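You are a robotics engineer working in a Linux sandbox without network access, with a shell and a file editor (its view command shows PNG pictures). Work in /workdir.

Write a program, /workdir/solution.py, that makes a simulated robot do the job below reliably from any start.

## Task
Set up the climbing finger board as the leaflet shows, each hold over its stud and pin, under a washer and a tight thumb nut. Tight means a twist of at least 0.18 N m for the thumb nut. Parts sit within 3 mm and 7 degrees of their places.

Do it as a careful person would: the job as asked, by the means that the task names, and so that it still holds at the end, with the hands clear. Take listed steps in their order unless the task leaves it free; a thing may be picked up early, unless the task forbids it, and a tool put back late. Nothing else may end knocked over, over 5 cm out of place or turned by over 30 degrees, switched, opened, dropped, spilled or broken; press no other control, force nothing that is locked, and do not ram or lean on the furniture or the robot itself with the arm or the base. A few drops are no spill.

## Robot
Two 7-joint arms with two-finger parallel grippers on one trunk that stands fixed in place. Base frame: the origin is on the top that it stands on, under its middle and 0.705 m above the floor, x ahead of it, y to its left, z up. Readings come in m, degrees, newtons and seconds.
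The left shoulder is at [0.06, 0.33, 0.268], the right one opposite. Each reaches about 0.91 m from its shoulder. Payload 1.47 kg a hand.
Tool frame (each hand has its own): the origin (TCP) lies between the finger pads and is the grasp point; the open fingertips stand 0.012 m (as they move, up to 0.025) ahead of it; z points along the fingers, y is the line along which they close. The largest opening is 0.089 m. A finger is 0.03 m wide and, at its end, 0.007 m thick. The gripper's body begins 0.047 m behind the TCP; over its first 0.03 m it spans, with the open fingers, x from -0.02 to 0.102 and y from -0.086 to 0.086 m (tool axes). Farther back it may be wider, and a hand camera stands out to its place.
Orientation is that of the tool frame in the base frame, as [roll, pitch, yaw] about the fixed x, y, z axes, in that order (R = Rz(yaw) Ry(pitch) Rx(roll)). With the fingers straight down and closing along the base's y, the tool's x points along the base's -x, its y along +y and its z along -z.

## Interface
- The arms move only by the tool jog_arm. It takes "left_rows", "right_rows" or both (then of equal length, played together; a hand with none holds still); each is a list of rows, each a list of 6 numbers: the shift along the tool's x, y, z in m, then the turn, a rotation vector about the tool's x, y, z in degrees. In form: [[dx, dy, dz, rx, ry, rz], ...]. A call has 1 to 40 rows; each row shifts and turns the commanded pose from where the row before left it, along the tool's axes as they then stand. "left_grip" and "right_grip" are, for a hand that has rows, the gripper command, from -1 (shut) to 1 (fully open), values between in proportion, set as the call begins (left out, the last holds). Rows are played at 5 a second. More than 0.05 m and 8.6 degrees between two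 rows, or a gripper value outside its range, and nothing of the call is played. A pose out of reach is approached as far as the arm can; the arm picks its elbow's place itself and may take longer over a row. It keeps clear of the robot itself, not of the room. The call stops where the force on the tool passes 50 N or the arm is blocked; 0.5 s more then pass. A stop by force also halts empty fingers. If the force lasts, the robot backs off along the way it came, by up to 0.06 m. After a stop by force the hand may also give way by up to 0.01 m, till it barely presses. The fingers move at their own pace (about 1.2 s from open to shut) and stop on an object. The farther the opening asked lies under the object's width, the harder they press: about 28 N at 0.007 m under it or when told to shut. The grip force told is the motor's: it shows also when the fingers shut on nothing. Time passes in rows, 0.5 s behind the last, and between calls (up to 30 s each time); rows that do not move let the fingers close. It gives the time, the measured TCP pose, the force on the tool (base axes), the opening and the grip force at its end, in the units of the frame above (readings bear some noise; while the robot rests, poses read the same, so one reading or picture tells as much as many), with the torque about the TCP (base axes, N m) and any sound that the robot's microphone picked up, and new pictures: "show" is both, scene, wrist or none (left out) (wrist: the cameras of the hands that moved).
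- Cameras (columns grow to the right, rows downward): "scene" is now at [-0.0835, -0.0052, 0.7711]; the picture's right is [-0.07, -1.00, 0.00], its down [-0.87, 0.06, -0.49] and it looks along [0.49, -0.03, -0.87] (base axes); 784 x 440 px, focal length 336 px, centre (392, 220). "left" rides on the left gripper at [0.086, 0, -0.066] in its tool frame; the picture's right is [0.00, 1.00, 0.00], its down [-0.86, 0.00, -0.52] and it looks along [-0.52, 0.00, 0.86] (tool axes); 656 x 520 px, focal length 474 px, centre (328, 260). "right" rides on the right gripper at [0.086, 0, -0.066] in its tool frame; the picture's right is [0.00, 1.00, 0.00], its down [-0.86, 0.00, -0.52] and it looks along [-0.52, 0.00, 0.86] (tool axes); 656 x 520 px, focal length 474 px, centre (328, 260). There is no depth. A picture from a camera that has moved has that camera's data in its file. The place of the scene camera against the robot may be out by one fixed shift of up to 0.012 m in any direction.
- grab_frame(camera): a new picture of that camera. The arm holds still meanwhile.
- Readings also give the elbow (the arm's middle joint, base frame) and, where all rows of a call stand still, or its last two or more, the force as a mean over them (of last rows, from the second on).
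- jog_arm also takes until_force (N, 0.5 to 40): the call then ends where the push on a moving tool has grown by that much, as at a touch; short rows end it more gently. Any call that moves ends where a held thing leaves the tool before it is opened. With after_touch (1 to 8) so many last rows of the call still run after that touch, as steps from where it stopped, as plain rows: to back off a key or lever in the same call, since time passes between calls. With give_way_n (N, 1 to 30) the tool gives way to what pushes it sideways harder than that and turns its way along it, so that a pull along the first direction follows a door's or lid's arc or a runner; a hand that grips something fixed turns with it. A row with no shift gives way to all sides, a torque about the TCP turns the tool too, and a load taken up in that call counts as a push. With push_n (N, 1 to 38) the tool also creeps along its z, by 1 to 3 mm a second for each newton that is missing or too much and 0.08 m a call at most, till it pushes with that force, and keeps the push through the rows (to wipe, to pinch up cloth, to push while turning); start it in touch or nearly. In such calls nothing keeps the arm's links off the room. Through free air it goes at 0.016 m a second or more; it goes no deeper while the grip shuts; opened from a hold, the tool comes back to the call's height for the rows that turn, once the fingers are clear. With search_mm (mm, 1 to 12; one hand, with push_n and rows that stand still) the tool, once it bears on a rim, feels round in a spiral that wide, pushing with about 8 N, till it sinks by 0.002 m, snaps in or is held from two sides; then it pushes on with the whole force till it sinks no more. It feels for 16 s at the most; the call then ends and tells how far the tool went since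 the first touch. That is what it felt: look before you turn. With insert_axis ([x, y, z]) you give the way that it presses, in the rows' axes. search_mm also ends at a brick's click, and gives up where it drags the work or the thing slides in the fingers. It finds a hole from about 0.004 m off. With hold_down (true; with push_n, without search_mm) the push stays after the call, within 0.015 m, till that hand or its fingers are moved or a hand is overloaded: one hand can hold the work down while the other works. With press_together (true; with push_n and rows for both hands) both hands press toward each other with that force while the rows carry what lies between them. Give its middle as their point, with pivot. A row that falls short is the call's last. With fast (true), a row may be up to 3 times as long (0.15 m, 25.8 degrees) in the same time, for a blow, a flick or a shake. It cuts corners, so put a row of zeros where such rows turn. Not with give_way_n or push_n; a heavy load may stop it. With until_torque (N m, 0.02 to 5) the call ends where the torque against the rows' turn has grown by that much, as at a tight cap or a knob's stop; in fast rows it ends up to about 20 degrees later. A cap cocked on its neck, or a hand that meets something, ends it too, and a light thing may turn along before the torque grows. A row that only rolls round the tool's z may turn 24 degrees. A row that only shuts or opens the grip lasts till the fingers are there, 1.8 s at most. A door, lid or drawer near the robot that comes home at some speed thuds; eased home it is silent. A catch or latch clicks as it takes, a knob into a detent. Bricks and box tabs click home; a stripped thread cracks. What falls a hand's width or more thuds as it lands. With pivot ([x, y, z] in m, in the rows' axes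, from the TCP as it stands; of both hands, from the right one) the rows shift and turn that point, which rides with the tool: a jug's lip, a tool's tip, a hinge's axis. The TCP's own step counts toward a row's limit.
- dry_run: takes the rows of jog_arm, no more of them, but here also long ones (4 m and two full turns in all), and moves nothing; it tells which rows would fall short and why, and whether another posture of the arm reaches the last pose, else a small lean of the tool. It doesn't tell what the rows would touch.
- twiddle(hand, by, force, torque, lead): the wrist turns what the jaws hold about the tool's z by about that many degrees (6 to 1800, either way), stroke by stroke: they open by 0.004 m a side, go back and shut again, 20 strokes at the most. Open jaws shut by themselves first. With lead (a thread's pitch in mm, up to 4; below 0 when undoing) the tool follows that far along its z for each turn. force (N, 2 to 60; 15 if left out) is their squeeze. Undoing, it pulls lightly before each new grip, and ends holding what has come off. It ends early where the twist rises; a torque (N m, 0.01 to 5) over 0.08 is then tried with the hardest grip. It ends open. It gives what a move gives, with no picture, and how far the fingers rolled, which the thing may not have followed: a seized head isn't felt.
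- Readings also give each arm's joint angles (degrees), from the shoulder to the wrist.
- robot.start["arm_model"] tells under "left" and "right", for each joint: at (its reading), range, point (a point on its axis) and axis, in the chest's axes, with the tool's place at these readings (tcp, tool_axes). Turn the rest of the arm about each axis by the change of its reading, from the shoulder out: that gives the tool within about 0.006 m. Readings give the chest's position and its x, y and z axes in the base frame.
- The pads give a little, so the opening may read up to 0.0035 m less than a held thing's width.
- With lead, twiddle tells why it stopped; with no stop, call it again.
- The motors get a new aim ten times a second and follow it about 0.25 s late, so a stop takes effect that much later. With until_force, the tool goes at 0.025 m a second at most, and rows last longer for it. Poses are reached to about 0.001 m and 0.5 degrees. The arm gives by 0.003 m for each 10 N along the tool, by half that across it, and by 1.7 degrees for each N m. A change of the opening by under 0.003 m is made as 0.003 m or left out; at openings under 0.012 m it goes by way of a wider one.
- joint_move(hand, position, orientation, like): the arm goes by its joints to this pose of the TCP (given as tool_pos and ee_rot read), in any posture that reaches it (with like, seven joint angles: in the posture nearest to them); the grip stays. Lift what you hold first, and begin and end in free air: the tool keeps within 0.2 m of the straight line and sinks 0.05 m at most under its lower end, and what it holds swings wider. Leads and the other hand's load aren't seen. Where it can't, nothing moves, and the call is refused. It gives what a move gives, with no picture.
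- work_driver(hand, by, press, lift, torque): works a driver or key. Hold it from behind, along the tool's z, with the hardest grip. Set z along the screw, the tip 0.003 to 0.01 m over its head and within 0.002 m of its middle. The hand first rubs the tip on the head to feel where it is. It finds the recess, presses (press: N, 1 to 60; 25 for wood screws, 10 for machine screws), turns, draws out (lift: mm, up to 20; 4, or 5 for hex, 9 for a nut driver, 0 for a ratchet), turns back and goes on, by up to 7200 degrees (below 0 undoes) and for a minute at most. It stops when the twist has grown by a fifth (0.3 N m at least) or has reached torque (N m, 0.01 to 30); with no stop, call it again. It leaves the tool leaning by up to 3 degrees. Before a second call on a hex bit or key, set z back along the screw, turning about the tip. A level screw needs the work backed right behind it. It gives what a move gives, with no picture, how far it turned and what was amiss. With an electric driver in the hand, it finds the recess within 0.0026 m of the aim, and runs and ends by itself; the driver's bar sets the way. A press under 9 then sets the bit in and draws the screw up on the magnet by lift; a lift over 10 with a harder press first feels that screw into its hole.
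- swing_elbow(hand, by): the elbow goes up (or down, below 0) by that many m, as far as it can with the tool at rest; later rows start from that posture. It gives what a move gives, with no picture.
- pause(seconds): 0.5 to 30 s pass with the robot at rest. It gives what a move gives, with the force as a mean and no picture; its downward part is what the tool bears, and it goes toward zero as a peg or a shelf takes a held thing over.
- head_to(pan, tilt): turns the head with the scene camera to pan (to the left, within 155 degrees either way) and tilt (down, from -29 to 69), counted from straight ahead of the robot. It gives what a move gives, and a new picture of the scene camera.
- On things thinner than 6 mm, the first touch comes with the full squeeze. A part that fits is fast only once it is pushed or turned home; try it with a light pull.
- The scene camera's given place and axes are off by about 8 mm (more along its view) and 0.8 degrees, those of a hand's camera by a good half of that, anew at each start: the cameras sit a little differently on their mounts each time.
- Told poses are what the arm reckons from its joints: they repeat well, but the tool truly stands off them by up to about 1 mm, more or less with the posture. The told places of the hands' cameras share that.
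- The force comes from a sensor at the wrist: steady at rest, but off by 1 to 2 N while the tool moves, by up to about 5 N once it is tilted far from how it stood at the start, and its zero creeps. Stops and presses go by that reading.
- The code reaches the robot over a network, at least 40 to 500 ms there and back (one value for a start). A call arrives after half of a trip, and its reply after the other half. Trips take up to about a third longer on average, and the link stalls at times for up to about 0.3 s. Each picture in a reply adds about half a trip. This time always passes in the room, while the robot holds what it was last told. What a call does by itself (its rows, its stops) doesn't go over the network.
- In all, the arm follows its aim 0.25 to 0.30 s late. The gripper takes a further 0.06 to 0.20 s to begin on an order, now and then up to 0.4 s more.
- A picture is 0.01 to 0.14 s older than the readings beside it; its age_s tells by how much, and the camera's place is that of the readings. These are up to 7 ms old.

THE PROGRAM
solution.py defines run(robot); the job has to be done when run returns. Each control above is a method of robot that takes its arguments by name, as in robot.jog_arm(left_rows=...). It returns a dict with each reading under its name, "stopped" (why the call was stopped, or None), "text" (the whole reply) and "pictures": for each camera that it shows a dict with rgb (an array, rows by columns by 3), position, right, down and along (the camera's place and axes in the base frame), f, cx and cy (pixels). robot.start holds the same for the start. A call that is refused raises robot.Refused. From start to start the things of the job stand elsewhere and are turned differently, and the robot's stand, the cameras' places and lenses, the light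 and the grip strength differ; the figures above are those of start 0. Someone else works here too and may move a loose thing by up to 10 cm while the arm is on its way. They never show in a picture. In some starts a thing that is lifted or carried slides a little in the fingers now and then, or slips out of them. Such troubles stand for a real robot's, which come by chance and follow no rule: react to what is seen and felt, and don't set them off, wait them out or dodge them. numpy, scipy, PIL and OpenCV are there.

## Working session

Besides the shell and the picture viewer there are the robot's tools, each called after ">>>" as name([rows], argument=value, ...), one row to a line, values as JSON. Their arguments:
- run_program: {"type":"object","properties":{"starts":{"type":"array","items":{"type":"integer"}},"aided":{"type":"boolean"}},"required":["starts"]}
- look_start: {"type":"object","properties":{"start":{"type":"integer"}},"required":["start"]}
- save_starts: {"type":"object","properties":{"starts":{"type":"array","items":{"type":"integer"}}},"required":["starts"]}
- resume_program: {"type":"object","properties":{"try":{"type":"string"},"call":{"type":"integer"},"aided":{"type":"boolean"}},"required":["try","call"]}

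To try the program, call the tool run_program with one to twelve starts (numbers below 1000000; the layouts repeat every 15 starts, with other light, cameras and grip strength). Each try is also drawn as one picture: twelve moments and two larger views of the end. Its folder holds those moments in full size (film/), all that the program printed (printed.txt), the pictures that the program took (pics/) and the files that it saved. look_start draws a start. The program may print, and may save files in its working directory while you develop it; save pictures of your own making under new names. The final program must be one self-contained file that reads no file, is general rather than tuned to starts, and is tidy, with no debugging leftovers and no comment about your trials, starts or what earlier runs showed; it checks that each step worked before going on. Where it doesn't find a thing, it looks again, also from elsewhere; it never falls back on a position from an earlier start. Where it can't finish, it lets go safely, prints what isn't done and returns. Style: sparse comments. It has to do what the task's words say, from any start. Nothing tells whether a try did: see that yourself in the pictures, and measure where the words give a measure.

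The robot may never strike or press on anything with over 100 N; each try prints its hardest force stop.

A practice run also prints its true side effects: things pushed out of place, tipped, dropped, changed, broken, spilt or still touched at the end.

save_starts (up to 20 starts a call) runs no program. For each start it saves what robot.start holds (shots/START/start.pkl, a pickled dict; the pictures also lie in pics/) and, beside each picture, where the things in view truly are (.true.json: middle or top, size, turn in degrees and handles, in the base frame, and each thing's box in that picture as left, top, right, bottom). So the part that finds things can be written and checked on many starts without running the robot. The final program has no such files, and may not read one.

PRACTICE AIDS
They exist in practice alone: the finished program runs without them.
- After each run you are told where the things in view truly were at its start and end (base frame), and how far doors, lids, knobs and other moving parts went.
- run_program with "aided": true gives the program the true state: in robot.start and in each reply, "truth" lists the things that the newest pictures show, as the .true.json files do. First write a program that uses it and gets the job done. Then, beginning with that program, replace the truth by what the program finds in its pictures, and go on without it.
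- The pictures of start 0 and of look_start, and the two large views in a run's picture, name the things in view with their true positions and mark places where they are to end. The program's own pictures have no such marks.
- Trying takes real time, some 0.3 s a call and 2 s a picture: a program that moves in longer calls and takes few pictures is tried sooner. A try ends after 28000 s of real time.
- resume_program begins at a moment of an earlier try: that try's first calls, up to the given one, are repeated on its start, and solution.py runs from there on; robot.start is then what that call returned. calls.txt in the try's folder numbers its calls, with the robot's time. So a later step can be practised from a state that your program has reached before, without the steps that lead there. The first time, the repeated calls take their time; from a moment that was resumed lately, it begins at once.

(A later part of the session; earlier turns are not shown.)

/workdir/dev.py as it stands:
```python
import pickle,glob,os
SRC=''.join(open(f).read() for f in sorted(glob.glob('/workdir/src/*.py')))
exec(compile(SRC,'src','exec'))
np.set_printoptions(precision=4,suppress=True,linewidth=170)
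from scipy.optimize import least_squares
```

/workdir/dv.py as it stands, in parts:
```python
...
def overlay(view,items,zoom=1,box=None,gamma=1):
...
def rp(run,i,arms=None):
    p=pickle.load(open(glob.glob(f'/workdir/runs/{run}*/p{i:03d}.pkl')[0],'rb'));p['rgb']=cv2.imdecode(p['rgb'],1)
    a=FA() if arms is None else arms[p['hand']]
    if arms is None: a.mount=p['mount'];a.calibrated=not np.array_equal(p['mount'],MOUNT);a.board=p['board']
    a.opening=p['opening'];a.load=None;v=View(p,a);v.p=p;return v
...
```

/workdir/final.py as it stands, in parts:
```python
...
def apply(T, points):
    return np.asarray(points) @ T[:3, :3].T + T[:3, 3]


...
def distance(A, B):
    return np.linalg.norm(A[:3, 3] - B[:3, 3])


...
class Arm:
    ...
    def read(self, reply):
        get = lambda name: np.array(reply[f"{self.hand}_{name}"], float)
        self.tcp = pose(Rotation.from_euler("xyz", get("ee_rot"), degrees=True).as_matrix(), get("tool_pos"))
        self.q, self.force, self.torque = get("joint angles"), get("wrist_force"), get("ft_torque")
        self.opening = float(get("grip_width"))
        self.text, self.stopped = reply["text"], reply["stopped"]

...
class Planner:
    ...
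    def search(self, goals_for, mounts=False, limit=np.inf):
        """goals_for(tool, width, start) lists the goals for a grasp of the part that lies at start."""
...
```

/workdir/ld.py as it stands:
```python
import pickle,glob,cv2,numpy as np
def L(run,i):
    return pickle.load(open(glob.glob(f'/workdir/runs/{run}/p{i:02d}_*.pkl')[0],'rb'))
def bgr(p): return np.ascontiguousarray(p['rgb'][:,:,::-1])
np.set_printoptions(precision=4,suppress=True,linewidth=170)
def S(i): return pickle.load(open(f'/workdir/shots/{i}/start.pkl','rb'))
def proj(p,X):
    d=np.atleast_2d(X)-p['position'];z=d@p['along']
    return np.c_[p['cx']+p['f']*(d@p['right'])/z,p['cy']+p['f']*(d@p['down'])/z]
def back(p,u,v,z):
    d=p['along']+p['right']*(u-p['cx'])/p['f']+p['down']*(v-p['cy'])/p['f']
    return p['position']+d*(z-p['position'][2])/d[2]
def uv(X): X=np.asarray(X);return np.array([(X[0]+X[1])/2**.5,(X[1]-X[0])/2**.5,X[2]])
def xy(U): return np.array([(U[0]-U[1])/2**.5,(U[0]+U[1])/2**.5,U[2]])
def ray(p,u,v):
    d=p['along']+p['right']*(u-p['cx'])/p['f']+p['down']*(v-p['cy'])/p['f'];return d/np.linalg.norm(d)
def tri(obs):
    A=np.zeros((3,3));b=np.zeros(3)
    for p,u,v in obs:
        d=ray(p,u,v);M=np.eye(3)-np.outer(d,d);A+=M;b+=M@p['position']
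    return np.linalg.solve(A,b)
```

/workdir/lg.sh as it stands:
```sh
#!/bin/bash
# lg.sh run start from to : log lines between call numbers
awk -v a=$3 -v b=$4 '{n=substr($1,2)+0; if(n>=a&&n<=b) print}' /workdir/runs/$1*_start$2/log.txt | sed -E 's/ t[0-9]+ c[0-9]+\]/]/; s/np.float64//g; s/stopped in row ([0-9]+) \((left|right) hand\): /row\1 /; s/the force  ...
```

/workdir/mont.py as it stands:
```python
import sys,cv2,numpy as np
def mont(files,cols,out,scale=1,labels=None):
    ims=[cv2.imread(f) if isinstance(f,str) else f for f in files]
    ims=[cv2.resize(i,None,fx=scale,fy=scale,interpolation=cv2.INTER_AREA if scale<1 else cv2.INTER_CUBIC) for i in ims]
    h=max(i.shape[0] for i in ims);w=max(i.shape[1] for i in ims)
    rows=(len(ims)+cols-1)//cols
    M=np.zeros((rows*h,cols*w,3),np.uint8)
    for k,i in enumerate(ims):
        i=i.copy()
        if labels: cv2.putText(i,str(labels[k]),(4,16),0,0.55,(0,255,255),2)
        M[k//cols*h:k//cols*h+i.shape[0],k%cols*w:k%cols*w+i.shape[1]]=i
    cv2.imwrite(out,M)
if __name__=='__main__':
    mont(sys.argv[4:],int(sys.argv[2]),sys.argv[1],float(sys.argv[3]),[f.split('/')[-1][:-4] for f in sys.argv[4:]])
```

View /workdir/v/a.png

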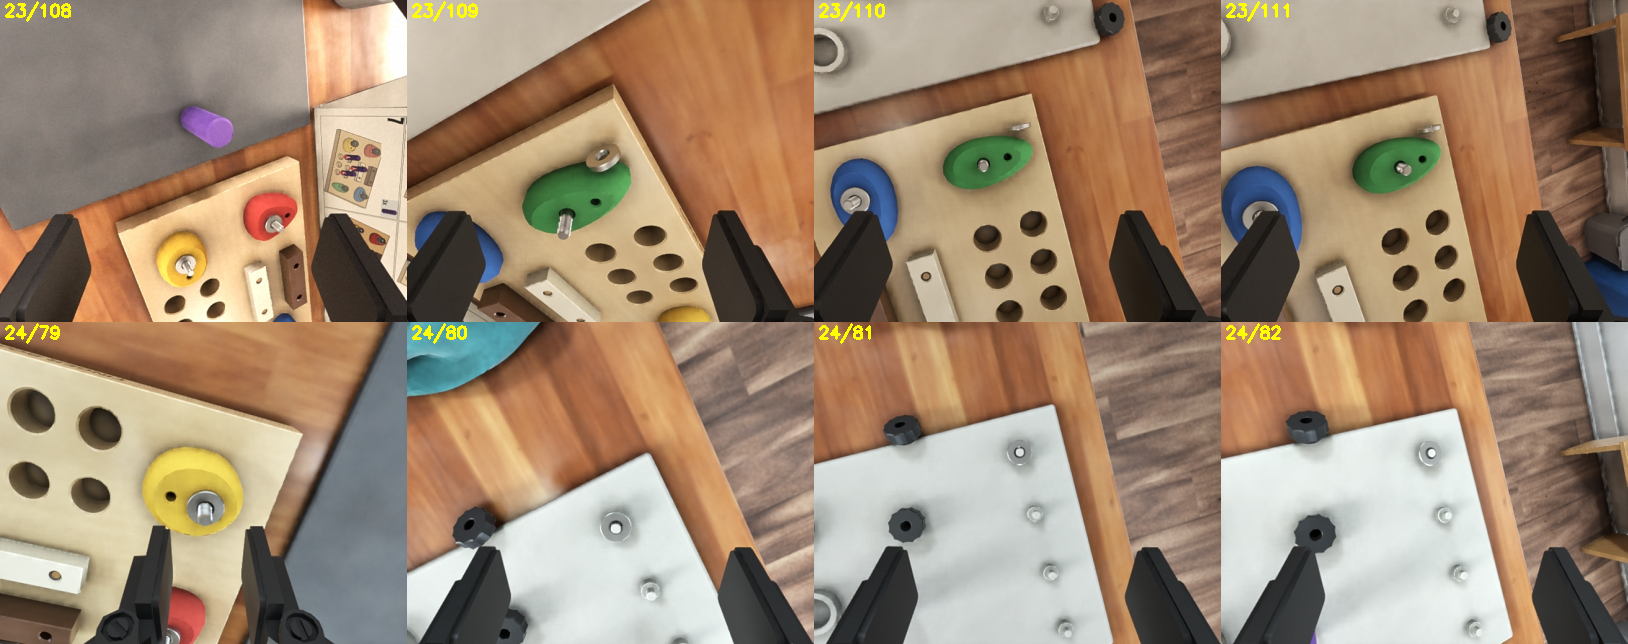

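```bash
cd /workdir && n=$(grep "STEP 9" runs/016_start23/log.txt | sed -E 's/^\[([0-9]+).*/\1/'); ./lg.sh 016 23 $n $((n+32)) 170 | tail -n +2; echo; ./lg.sh 016 24 310 335 170; echo; grep -h -A4 "in hand washer" runs/016_start*/log.txt | grep -E "in hand|left " | sed -E 's/^\[[^]]*\]//; s/ +/ /g; s/in hand washer//; s/seen.*//; s/ F .*//' | grep -v jog_arm | paste - - - | cut -c1-170 | head -44
```

```text
[259 p71] STEP 9
[259 p71] PLAN washer True left cost 3.7 p[806.0 269.2 42.6] r[-180.0 -30.0 2.0] -> p[530.1 135.4 81.9] r[179.9 -30.0 0.0] open 36
[263 p72] track washer p[808.2 270.8 17.2] r[0.0 -0.0 -1.4] sc 0.81 h 0.94 seen 1.00 moved 1.8 turn 3.4
[265 p73] track washer p[807.4 271.1 14.4] r[0.0 -0.0 -2.1] sc 0.71 h 0.64 seen 1.00 moved 3.0 turn 0.7
[267 p73] closed 21.7 of 22.0 F [-0.1 -0.2 0.9] p[0.9 -0.9 0.4] r[-0.4 0.2 0.0]
[272 p74] in hand washer [-1.93 0.07 -0.01] [-0.01 4.49 -0.02] sc 0.57 h 0.34 seen 0.76 open 21.7
[272 p74] in hand washer [-6.55 -0.17 3.86] [0.16 0.12 0.01] sc 0.65 h 0.42 seen 0.79 open 21.7
[274 p74] left 0.6 of 10.1 F [-0.9 -0.1 3.3] T [0.07 0.05 0.01] off p[0.6 0.2 0.6] r[-0.1 0.1 -0.2]
[278 p76] seen_at washer p[1.6 -1.6 1.3] r[0.6 0.4 -0.2] sc 0.32 h 0.67 seen 1.00
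[286 p79] seen_at washer p[1.2 -0.7 -4.1] r[-1.6 -0.1 -0.4] sc 0.37 h 0.72 seen 1.00

[314 p87] in hand washer [-0.36 0.32 0.1 ] [0.27 3.31 0.07] sc 0.62 h 0.71 seen 0.75 open 22.0
[314 p87] in hand washer [-4.9 0.44 4.06] [0.36 0.21 0.02] sc 0.86 h 0.79 seen 0.78 open 22.0
[316 p87] left jog_arm {'until_force': 6} | row7 TOUCH | ~ F [-0.7 -0.1 0.3] z89.0
[316 p87] left 3.4 of 8.8 F [-0.7 -0.1 0.3] T [ 0. -0.08 -0.01] off p[-0.4 -0.0 3.4] r[-0.0 0.1 0.2]
[318 p88] in hand washer [-0.85 -0.16 0.22] [0.08 4.73 0.04] sc 0.63 h 0.47 seen 0.78 open 22.0
[318 p88] in hand washer [-1.4 -0.06 0.85] [-0.79 6.49 -0.19] sc 0.71 h 0.56 seen 0.78 open 22.0
[320 p88] left jog_arm {'until_force': 6} | row4 TOUCH | ~ F [-0.8 -0.1 -0.4] z88.7
[320 p88] left 2.2 of 8.8 F [-0.8 -0.1 -0.4] T [-0.02 -0.11 0. ] off p[0.2 0.2 2.2] r[0.2 -0.3 0.1]
[324 p90] seen_at washer p[1.5 -1.8 0.4] r[0.1 1.1 0.8] sc 0.34 h 0.66 seen 1.00
[331 p93] seen_at washer p[0.4 -0.5 -3.1] r[-1.2 0.5 -0.5] sc 0.31 h 0.63 seen 1.00

  [-0.1 -0.39 -0.63] [ 0.03 0.25 -0.04] sc 0.91 h 0.85 	  [ 0.54 -0.41 -1.27] [ 0.14 0.74 -0.04] sc 0.92 h 0.87 	 left -0.1 of 12.0
 PLAN washer True left cost 2.1 p[725.2 188.6 39.6] r[-180.0 0.0 -40.4] -> p[456.9 211.0 77.0] r[180.0 -0.0 -30.0] open 36	  [ 1.08 -0.68 0.78] [-0.08 1.05 0.04] sc 0.88 
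 left 0.5 of 12.1	 PLAN washer True left cost 3.1 p[764.0 232.7 40.3] r[180.0 -10.0 -54.8] -> p[376.9 -24.1 79.4] r[180.0 -10.0 -60.0] open 36	  [-0.27 -0.68 -0.46] [0.13
  [ 2.94 -0.74 -3.37] [-0.13 2.12 -0.03] sc 0.71 h 0.57 	 left -0.4 of 10.9	  [ 0.17 0.44 -0.16] [ 0.02 -0.36 0.04] sc 0.96 h 0.98 
  [ 0.31 0.45 -0.33] [ 0.02 -0.28 0.03] sc 0.97 h 0.98 	 left 0.6 of 10.6	  [ 0.07 -1.56 -0.83] [-0.02 -0.14 -0.03] sc 0.93 h 0.90 
  [-0.03 -1.58 -0.75] [ 0.08 -0.11 0.01] sc 0.93 h 0.90 	 left 0.5 of 12.1	 PLAN washer True left cost 2.1 p[725.4 190.3 40.2] r[-180.0 0.0 -31.9] -> p[457.6 212.4 76.6] 
  [ 0.34 -0.32 -0.13] [ 0.13 -0.3 -0.01] sc 0.22 h 0.12 	  [-0.5 -1.8 0.05] [ 0.22 0.34 -0.04] sc 0.75 h 0.63 	 left -0.0 of 12.0
 PLAN washer True left cost 3.1 p[763.0 232.4 39.9] r[180.0 -10.0 -21.1] -> p[375.9 -24.1 78.9] r[180.0 -10.1 -30.0] open 36	  [ 0.92 -1.34 -0.45] [ 0.03 2.19 -0.01] sc 0
 left -0.6 of 9.4	 PLAN washer True left cost 3.8 p[806.3 272.8 41.5] r[-180.0 -30.0 -24.0] -> p[530.4 138.9 80.9] r[180.0 -30.1 -30.0] open 36	  [-0.23 -0.81 -0.14] [0.2
  [-1.07 -1.48 0.44] [-0.12 4.6 -0. ] sc 0.60 h 0.35 	 left 5.0 of 10.0	  [-0.57 -0.41 -0.29] [-0.05 -0.14 -0.02] sc 0.54 h 0.24 
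  [-2.43 -0.59 0.65] [-0.03 4.33 -0.05] sc 0.57 h 0.31 	 left 5.4 of 10.0	  [-0.18 -0.31 -0.41] [ 0.04 -1.06 0.01] sc 0.50 h 0.18 
  [-2.38 -0.28 1.77] [ -0.03 -32.62 0. ] sc 0.60 h 0.36 	 left 35.0 of 10.0	  [-1.37 0.3 0.37] [0.12 2.59 0.19] sc 0.40 h 0.27 
  [-1.92 -0.17 0.91] [ 0.06 21.52 0.05] sc 0.65 h 0.48 	  [-0.3 0.36 -0.66] [ 0.06 -0.05 0.01] sc 0.60 h 0.53 	  [ 2.11 0.29 -2.75] [0.35 4.25 0.12] sc 0.65 h 0.54 
  [-0.3 -0.4 -0.27] [0.16 0.29 0.01] sc 0.74 h 0.59 	  [ 0.28 -0.41 -0.88] [0.36 0.99 0.07] sc 0.76 h 0.60 	 left -0.3 of 15.0
 PLAN thumb nut True left cost 0.8 p[554.1 246.2 37.3] r[-180.0 0.0 27.5] -> p[302.6 50.5 87.8] r[179.9 -0.0 30.0] open 42	  [-0.37 0.84 -0.47] [-0.38 0.7 0.01] sc 0.93 h
 left 1.0 of 12.0	 PLAN washer True left cost 2.2 p[723.7 189.6 38.1] r[-180.0 0.0 -47.4] -> p[455.6 210.9 76.0] r[-180.0 0.0 -60.0] open 36	  [ 0.39 0.92 -0.57] [-0.09 -
  [-0.01 0.95 -0.13] [ 0.01 -1.06 -0.02] sc 0.87 h 0.80 	 left 0.8 of 11.9	 PLAN washer True left cost 3.2 p[765.9 229.3 38.7] r[180.0 -10.0 -46.3] -> p[376.7 -28.2 78.1]
  [ 1.52 1. -0.47] [-0.1 -0.9 -0.04] sc 0.78 h 0.68 	  [ 2.83 0.98 -1.85] [-0.29 1.04 -0.09] sc 0.80 h 0.75 	 left 0.6 of 10.4
 PLAN washer True left cost 4.6 p[804.9 270.5 40.5] r[-180.0 -30.0 29.2] -> p[528.1 135.6 80.1] r[-180.0 -30.0 30.0] open 36	  [-0.49 0.41 0.15] [0.25 6.09 0.14] sc 0.66 
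 left 0.7 of 10.1	 PLAN thumb nut True left cost 0.9 p[562.4 348.5 38.1] r[180.0 -0.0 30.6] -> p[300.0 49.7 87.3] r[-180.0 -0.0 30.0] open 42	  [-0.09 -1.01 -0.27] [-0.55
  [ 0.3 -1.01 -0.65] [-0.71 0.34 -0.07] sc 0.94 h 0.91 	 left 0.5 of 12.0	 PLAN washer True left cost 2.1 p[725.5 189.3 39.2] r[-180.0 -0.0 -42.2] -> p[458.1 211.0 77.8] 
  [ 1.84 -0.24 0.55] [ 0.08 0.59 -0.01] sc 0.87 h 0.82 	  [-0.06 -0.29 2.41] [ 0.03 -0.68 0.01] sc 0.89 h 0.82 	 left 0.3 of 12.1
 PLAN washer True left cost 3.1 p[767.6 229.6 40.0] r[180.0 -10.0 -31.1] -> p[380.3 -27.9 80.2] r[180.0 -10.0 -30.0] open 36	  [ 0.56 -0.53 -0.29] [-0.26 1.21 -0.05] sc 0
 left 1.4 of 10.2	 PLAN washer True left cost 3.5 p[805.5 271.7 42.6] r[-180.0 -30.0 2.0] -> p[529.9 136.6 82.0] r[179.9 -30.0 0.0] open 36	  [-1.17 0.15 0.03] [-0.16 3.7
  [-6.9 -0. 4.63] [-0.23 -2.49 -0.11] sc 0.75 h 0.59 	 left 5.9 of 11.4	  [-0.57 -0.01 0.36] [0.38 3.98 0.18] sc 0.66 h 0.46 
  [-2.08 0.14 1.85] [-0.68 5.93 -0.14] sc 0.73 h 0.57 	 left 3.6 of 11.4	  [-0.51 -0.02 -0.07] [-0.38 -4.5 -0.16] sc 0.70 h 0.52 
  [-2.09 -0.04 1.38] [ -0.4 -11.13 -0.09] sc 0.77 h 0.65 	 left 2.1 of 11.4	  [-0.23 0.12 -0.24] [-0.01 -0.41 0.01] sc 0.73 h 0.57 
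  [-1.28 0.1 0.81] [ 0.04 -1.53 -0.01] sc 0.74 h 0.57 	 left 0.0 of 15.1	 PLAN thumb nut True left cost 0.4 p[607.0 457.0 38.2] r[-180.0 0.0 9.6] -> p[302.9 49.3 89.2] r[
  [ 0.24 1.2 -0.12] [-0.06 0.27 0.04] sc 0.82 h 0.75 	  [ 0.78 1.23 -0.7 ] [-0. 0.97 -0. ] sc 0.86 h 0.80 	 left 0.0 of 12.0
 PLAN washer True left cost 2.1 p[724.0 187.9 39.6] r[180.0 -0.0 -37.6] -> p[456.0 210.2 76.9] r[180.0 -0.0 -30.0] open 36	  [-0.5 1.13 -0.01] [ 0.15 -0.7 -0.01] sc 0.76 
 left 0.2 of 12.1	 PLAN washer True left cost 3.1 p[761.9 230.7 39.0] r[180.0 -10.0 -31.7] -> p[374.5 -26.4 79.3] r[180.0 -10.0 -30.0] open 36	  [ 0.62 0.85 -0.21] [-0.44
  [ 2.38 0.97 -1.92] [0.08 3.24 0.11] sc 0.65 h 0.51 	 left 7.2 of 9.4	  [ 0.11 0.14 -0.28] [-0.33 -0.76 -0.06] sc 0.51 h 0.48 
  [ 1.9 0.23 -1.99] [-0.21 0.18 -0. ] sc 0.60 h 0.46 	 left -0.3 of 9.4	 PLAN washer True left cost 3.7 p[808.5 268.8 40.2] r[180.0 -20.0 -24.5] -> p[532.3 134.8 80.6] r[
  [0.19 0.63 0.35] [-0.27 2.93 -0.12] sc 0.42 h 0.23 	  [-4.2 0.99 4.21] [0.07 0.03 0.03] sc 0.69 h 0.51 	 left 4.1 of 10.6
  [-0.69 -0.11 -0.14] [ 0.03 -2.25 -0.02] sc 0.42 h 0.06 	  [-7.13 -0.22 7.28] [-0.2 0.13 -0.01] sc 0.43 h 0.41 	 left 3.0 of 10.6
  [ 0.48 -0.06 0.32] [-0.04 0.57 -0.01] sc 0.41 h 0.46 	  [0.62 0.16 0.42] [-0.25 1.76 -0.06] sc 0.50 h 0.49 	 left 2.7 of 10.6
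  [ 0.69 -0.04 0.05] [0.25 1. 0.08] sc 0.54 h 0.58 	  [ 2.62 -0.04 -1.7 ] [-0.05 6.65 -0. ] sc 0.58 h 0.64 	  [ 0.8 -1.1 0.4] [-0.55 -0.3 -0.15] sc 0.54 h 0.60 
  [ 1.54 -1.59 -1.18] [ 0.15 -8.85 -0. ] sc 0.73 h 0.64 	  [ 0.51 -0.49 -0.26] [ 0.19 1.01 -0.05] sc 0.79 h 0.66 	  [ 1.16 -0.46 -0.97] [0.31 1.95 0.06] sc 0.82 h 0.71 
 left -0.0 of 15.1	 PLAN thumb nut True left cost 1.8 p[636.4 372.1 37.3] r[180.0 -0.0 -121.0] -> p[306.2 56.8 88.3] r[-180.0 -0.0 -120.0] open 42	  [-0.62 -0.79 0.04] [-
  [-0.69 -0.8 0.11] [-0.22 0.31 -0.06] sc 0.93 h 0.88 	 left -0.6 of 12.0	 PLAN washer True left cost 2.1 p[724.3 189.9 39.7] r[-180.0 -0.0 -17.1] -> p[456.1 212.0 76.8] 
  [ 0.25 -0.83 -0.41] [-0.15 -1.41 -0.03] sc 0.78 h 0.65 	  [ 0.5 -0.84 -0.64] [-0.22 -1.31 -0.01] sc 0.78 h 0.65 	 left 9.7 of 12.1
  [ 0.42 -0.13 -0.68] [-0.05 -3.81 0. ] sc 0.82 h 0.72 	  [ 1.05 -0.13 -1.28] [-0.07 -3.21 -0.02] sc 0.83 h 0.75 	 left 0.3 of 12.1
 PLAN washer True left cost 3.1 p[766.6 230.4 40.1] r[180.0 -10.0 -22.0] -> p[378.6 -26.9 79.2] r[180.0 -10.0 -30.0] open 36	  [ 0.14 -0.85 -0.74] [-0.12 0.06 -0.06] sc 0
 left 0.1 of 10.2	 PLAN washer True left cost 4.6 p[807.1 270.9 44.6] r[180.0 -20.0 -51.2] -> p[531.0 136.6 80.6] r[180.0 -20.1 -60.0] open 36	  [ 2.74 -0.5 -0.31] [0.06 
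```

```bash
cd /workdir && cat > t2.py <<'EOF'
from dv import *
import re
ims=[];lab=[]
for s in (17,18,19,20,22,23,24,16):
    run='016_start%d'%s;L_=open(f'runs/{run}/log.txt').read().split('STEP 9')[1].split('STEP 10')[0].splitlines()
    ids=sorted({int(re.search(r' p(\d+)',l).group(1))-1 for l in L_ if 'in hand washer' in l})
    for i in (ids[0]-1,ids[0]):
        v=rp(run,i);p=v.p
        T=p['tcp']@p['grip'] if p['load'] else min((T for n,T in p['parts'] if n=='washer'),key=lambda T:distance(T,p['tcp']))
        ims.append(overlay(v,[(WASHER,T)],2,(apply(T,WASHER.middle),190,150)));lab.append(f'{s}/{i}')
mont(ims,4,'v/a.png',1,lab)
EOF
python t2.py
```

```text
(no output)
```

View /workdir/v/a.png

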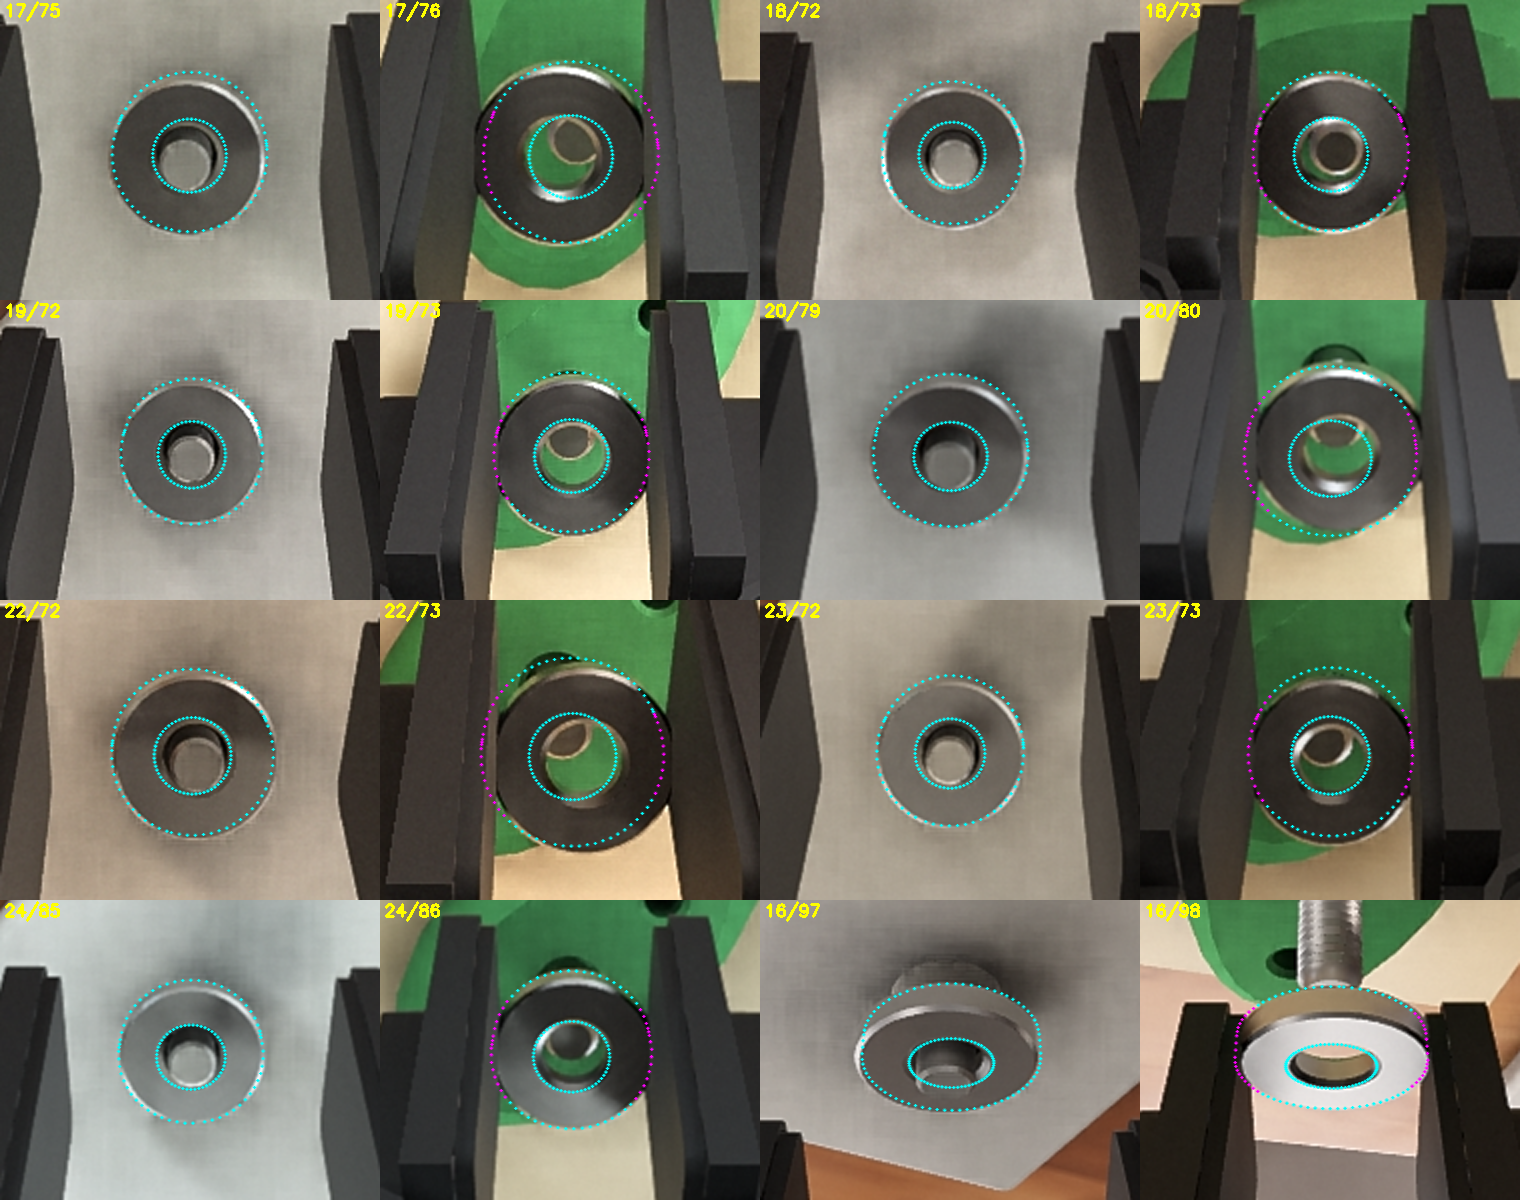

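```bash
cd /workdir && ./lg.sh 016 17 345 412 150 | grep -v "TOUCH\|MEASURE\|closed" | cut -d']' -f2- | head -34; cat > t2.py <<'EOF'
from dv import *
import re
ims=[];lab=[]
for s,call in ((16,496),(17,411),(18,353),(19,450),(20,472),(21,496)):
    run='016_start%d'%s;L_=[l for l in open(f'runs/{run}/log.txt') if call-22<int(l[1:].split()[0])<=call]
    ids=sorted({int(re.search(r' p(\d+)',l).group(1))-1 for l in L_ if 'in hand' in l})
    for i in (ids[0]-1,ids[0]):
        v=rp(run,i);p=v.p
        T=p['tcp']@p['grip'] if p['load'] else min((T for n,T in p['parts'] if n=='thumb nut'),key=lambda T:distance(T,p['tcp']))
        ims.append(overlay(v,[(NUT,T)],1.6,(apply(T,NUT.middle),230,190),gamma=.6));lab.append(f'{s}/{i}')
mont(ims,4,'v/a.png',1,lab)
EOF
python t2.py
```

```text
 track thumb nut p[555.1 247.1 10.5] r[0.0 0.0 -47.7] sc 0.86 h 0.91 seen 1.00 moved 0.1 turn 0.2
 in hand thumb nut [-1.09 -0.12 0.57] [ 0.14 0.16 -0.12] sc 0.82 h 0.97 seen 0.73 open 28.9
 in hand thumb nut [-2.25 -0.18 1.5 ] [ 0.15 -0.33 0.05] sc 0.87 h 0.98 seen 0.73 open 28.9
 left 1.2 of 6.6 F [0.1 1. 0.2] T [-0.05 0. 0.04] off p[-0.4 0.8 1.2] r[-0.0 -0.1 0.1]
 seen_at thumb nut p[1.1 0.2 1.0] r[0.2 -0.4 -0.3] sc 0.67 h 0.90 seen 1.00
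 straddle [119.9 -14.7 -72.4 147.5 -22.6 39.2 95.6] p[302.2 50.7 88.6] r[180.0 -0.1 29.6]
 left twiddle {'by': 600} | None | hardest press of base, trunk or arm so far: 56 N stops so far: 2 fingers rolled: 600.0 strokes: 4 F [-0.7 
 turned 600 of 2160 [ 86.3 -5.8 -37.3 148.5 -6.2 36.5 -156.3] rated 0.3 p[299.3 50.5 86.3] r[179.8 -0.1 149.5]
 left twiddle {'by': 600} | None | hardest press of base, trunk or arm so far: 56 N stops so far: 2 fingers rolled: 600.0 strokes: 5 F [-0.4 
 turned 1200 of 2160 [ 45.4 -4.3 4.5 148.6 -1.2 35.9 -39.8] rated 0.0 p[298.9 50.4 83.7] r[-179.4 0.9 -90.7]
 left twiddle {'by': 600} | None | hardest press of base, trunk or arm so far: 56 N stops so far: 2 fingers rolled: 600.0 strokes: 5 F [0. 0.
 turned 1800 of 2160 [ 37.5 -3.5 12.5 148.3 -0.5 36. -100.6] rated 0.0 p[298.9 50.2 80.5] r[179.0 0.9 -151.1]
 left twiddle {'by': 600} | TIGHT | hardest press of base, trunk or arm so far: 56 N stops so far: 2 fingers rolled: 361.0 strokes: 4 stopped
 turned 2161 of 2160 [ 31.7 -3.6 18.6 148.8 -0.7 34.9 -52.6] rated 0.0 p[298.8 49.7 78.8] r[-179.3 1.4 -103.5]
 left twiddle {'by': 120} | TIGHT | hardest press of base, trunk or arm so far: 56 N stops so far: 2 fingers rolled: 2.0 strokes: 2 stopped: 
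 seen_at thumb nut p[-0.6 2.3 -0.4] r[0.4 -1.2 21.1] sc 0.69 h 0.81 seen 1.00
 STEP 11
 PLAN thumb nut True left cost 1.4 p[710.6 280.0 36.7] r[-180.0 0.0 -87.4] -> p[457.6 212.4 87.9] r[-179.9 -0.0 -90.0] open 42
 track thumb nut p[710.8 280.3 9.6] r[0.0 -0.0 17.9] sc 0.97 h 1.00 seen 1.00 moved 1.3 turn 0.4
 track thumb nut p[710.8 280.4 9.6] r[0.0 -0.0 17.9] sc 0.88 h 0.99 seen 1.00 moved 0.1 turn 0.0
 in hand thumb nut [-1.4 -1.19 0.18] [-0.94 -1.04 0.01] sc 0.76 h 0.84 seen 0.71 open 29.3
 in hand thumb nut [-2.73 -1.36 1.29] [-0.59 -1.87 -0.38] sc 0.82 h 0.93 seen 0.73 open 29.3
 left 4.4 of 6.5 F [-0.7 0.6 0.6] T [-0.05 -0.08 0.02] off p[-0.2 0.5 4.4] r[0.1 0.1 0.4]
 in hand thumb nut [0.02 0.1 0.2 ] [ 0.15 -0.15 0.25] sc 0.83 h 0.97 seen 0.72 open 29.3
 in hand thumb nut [-0.06 0.09 0.27] [ 0.17 -0.2 0.21] sc 0.84 h 0.97 seen 0.73 open 29.3
 left 4.9 of 6.5 F [-0.4 0.9 0.3] T [-0.15 -0.07 0.01] off p[0.3 -0.6 4.9] r[-0.2 0.1 0.1]
 in hand thumb nut [-0.21 -0.04 -0.08] [ 0.24 -0.17 0.09] sc 0.84 h 0.95 seen 0.73 open 29.3
 in hand thumb nut [-0.23 -0.05 -0.07] [ 0.27 -0.26 0.07] sc 0.84 h 0.96 seen 0.73 open 29.3
 left 5.1 of 6.5 F [-0.4 0.6 0.5] T [-0.1 -0.07 0.01] off p[-0.2 0.3 5.1] r[0.0 -0.4 0.1]
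 in hand thumb nut [0.03 0.13 0.14] [ 0.15 -0.27 0.12] sc 0.83 h 0.95 seen 0.73 open 29.3
 in hand thumb nut [-0.37 0.1 0.49] [ 0.16 -0.4 -0.11] sc 0.84 h 0.98 seen 0.73 open 29.3
 TROUBLE the thumb nut does not go home
```

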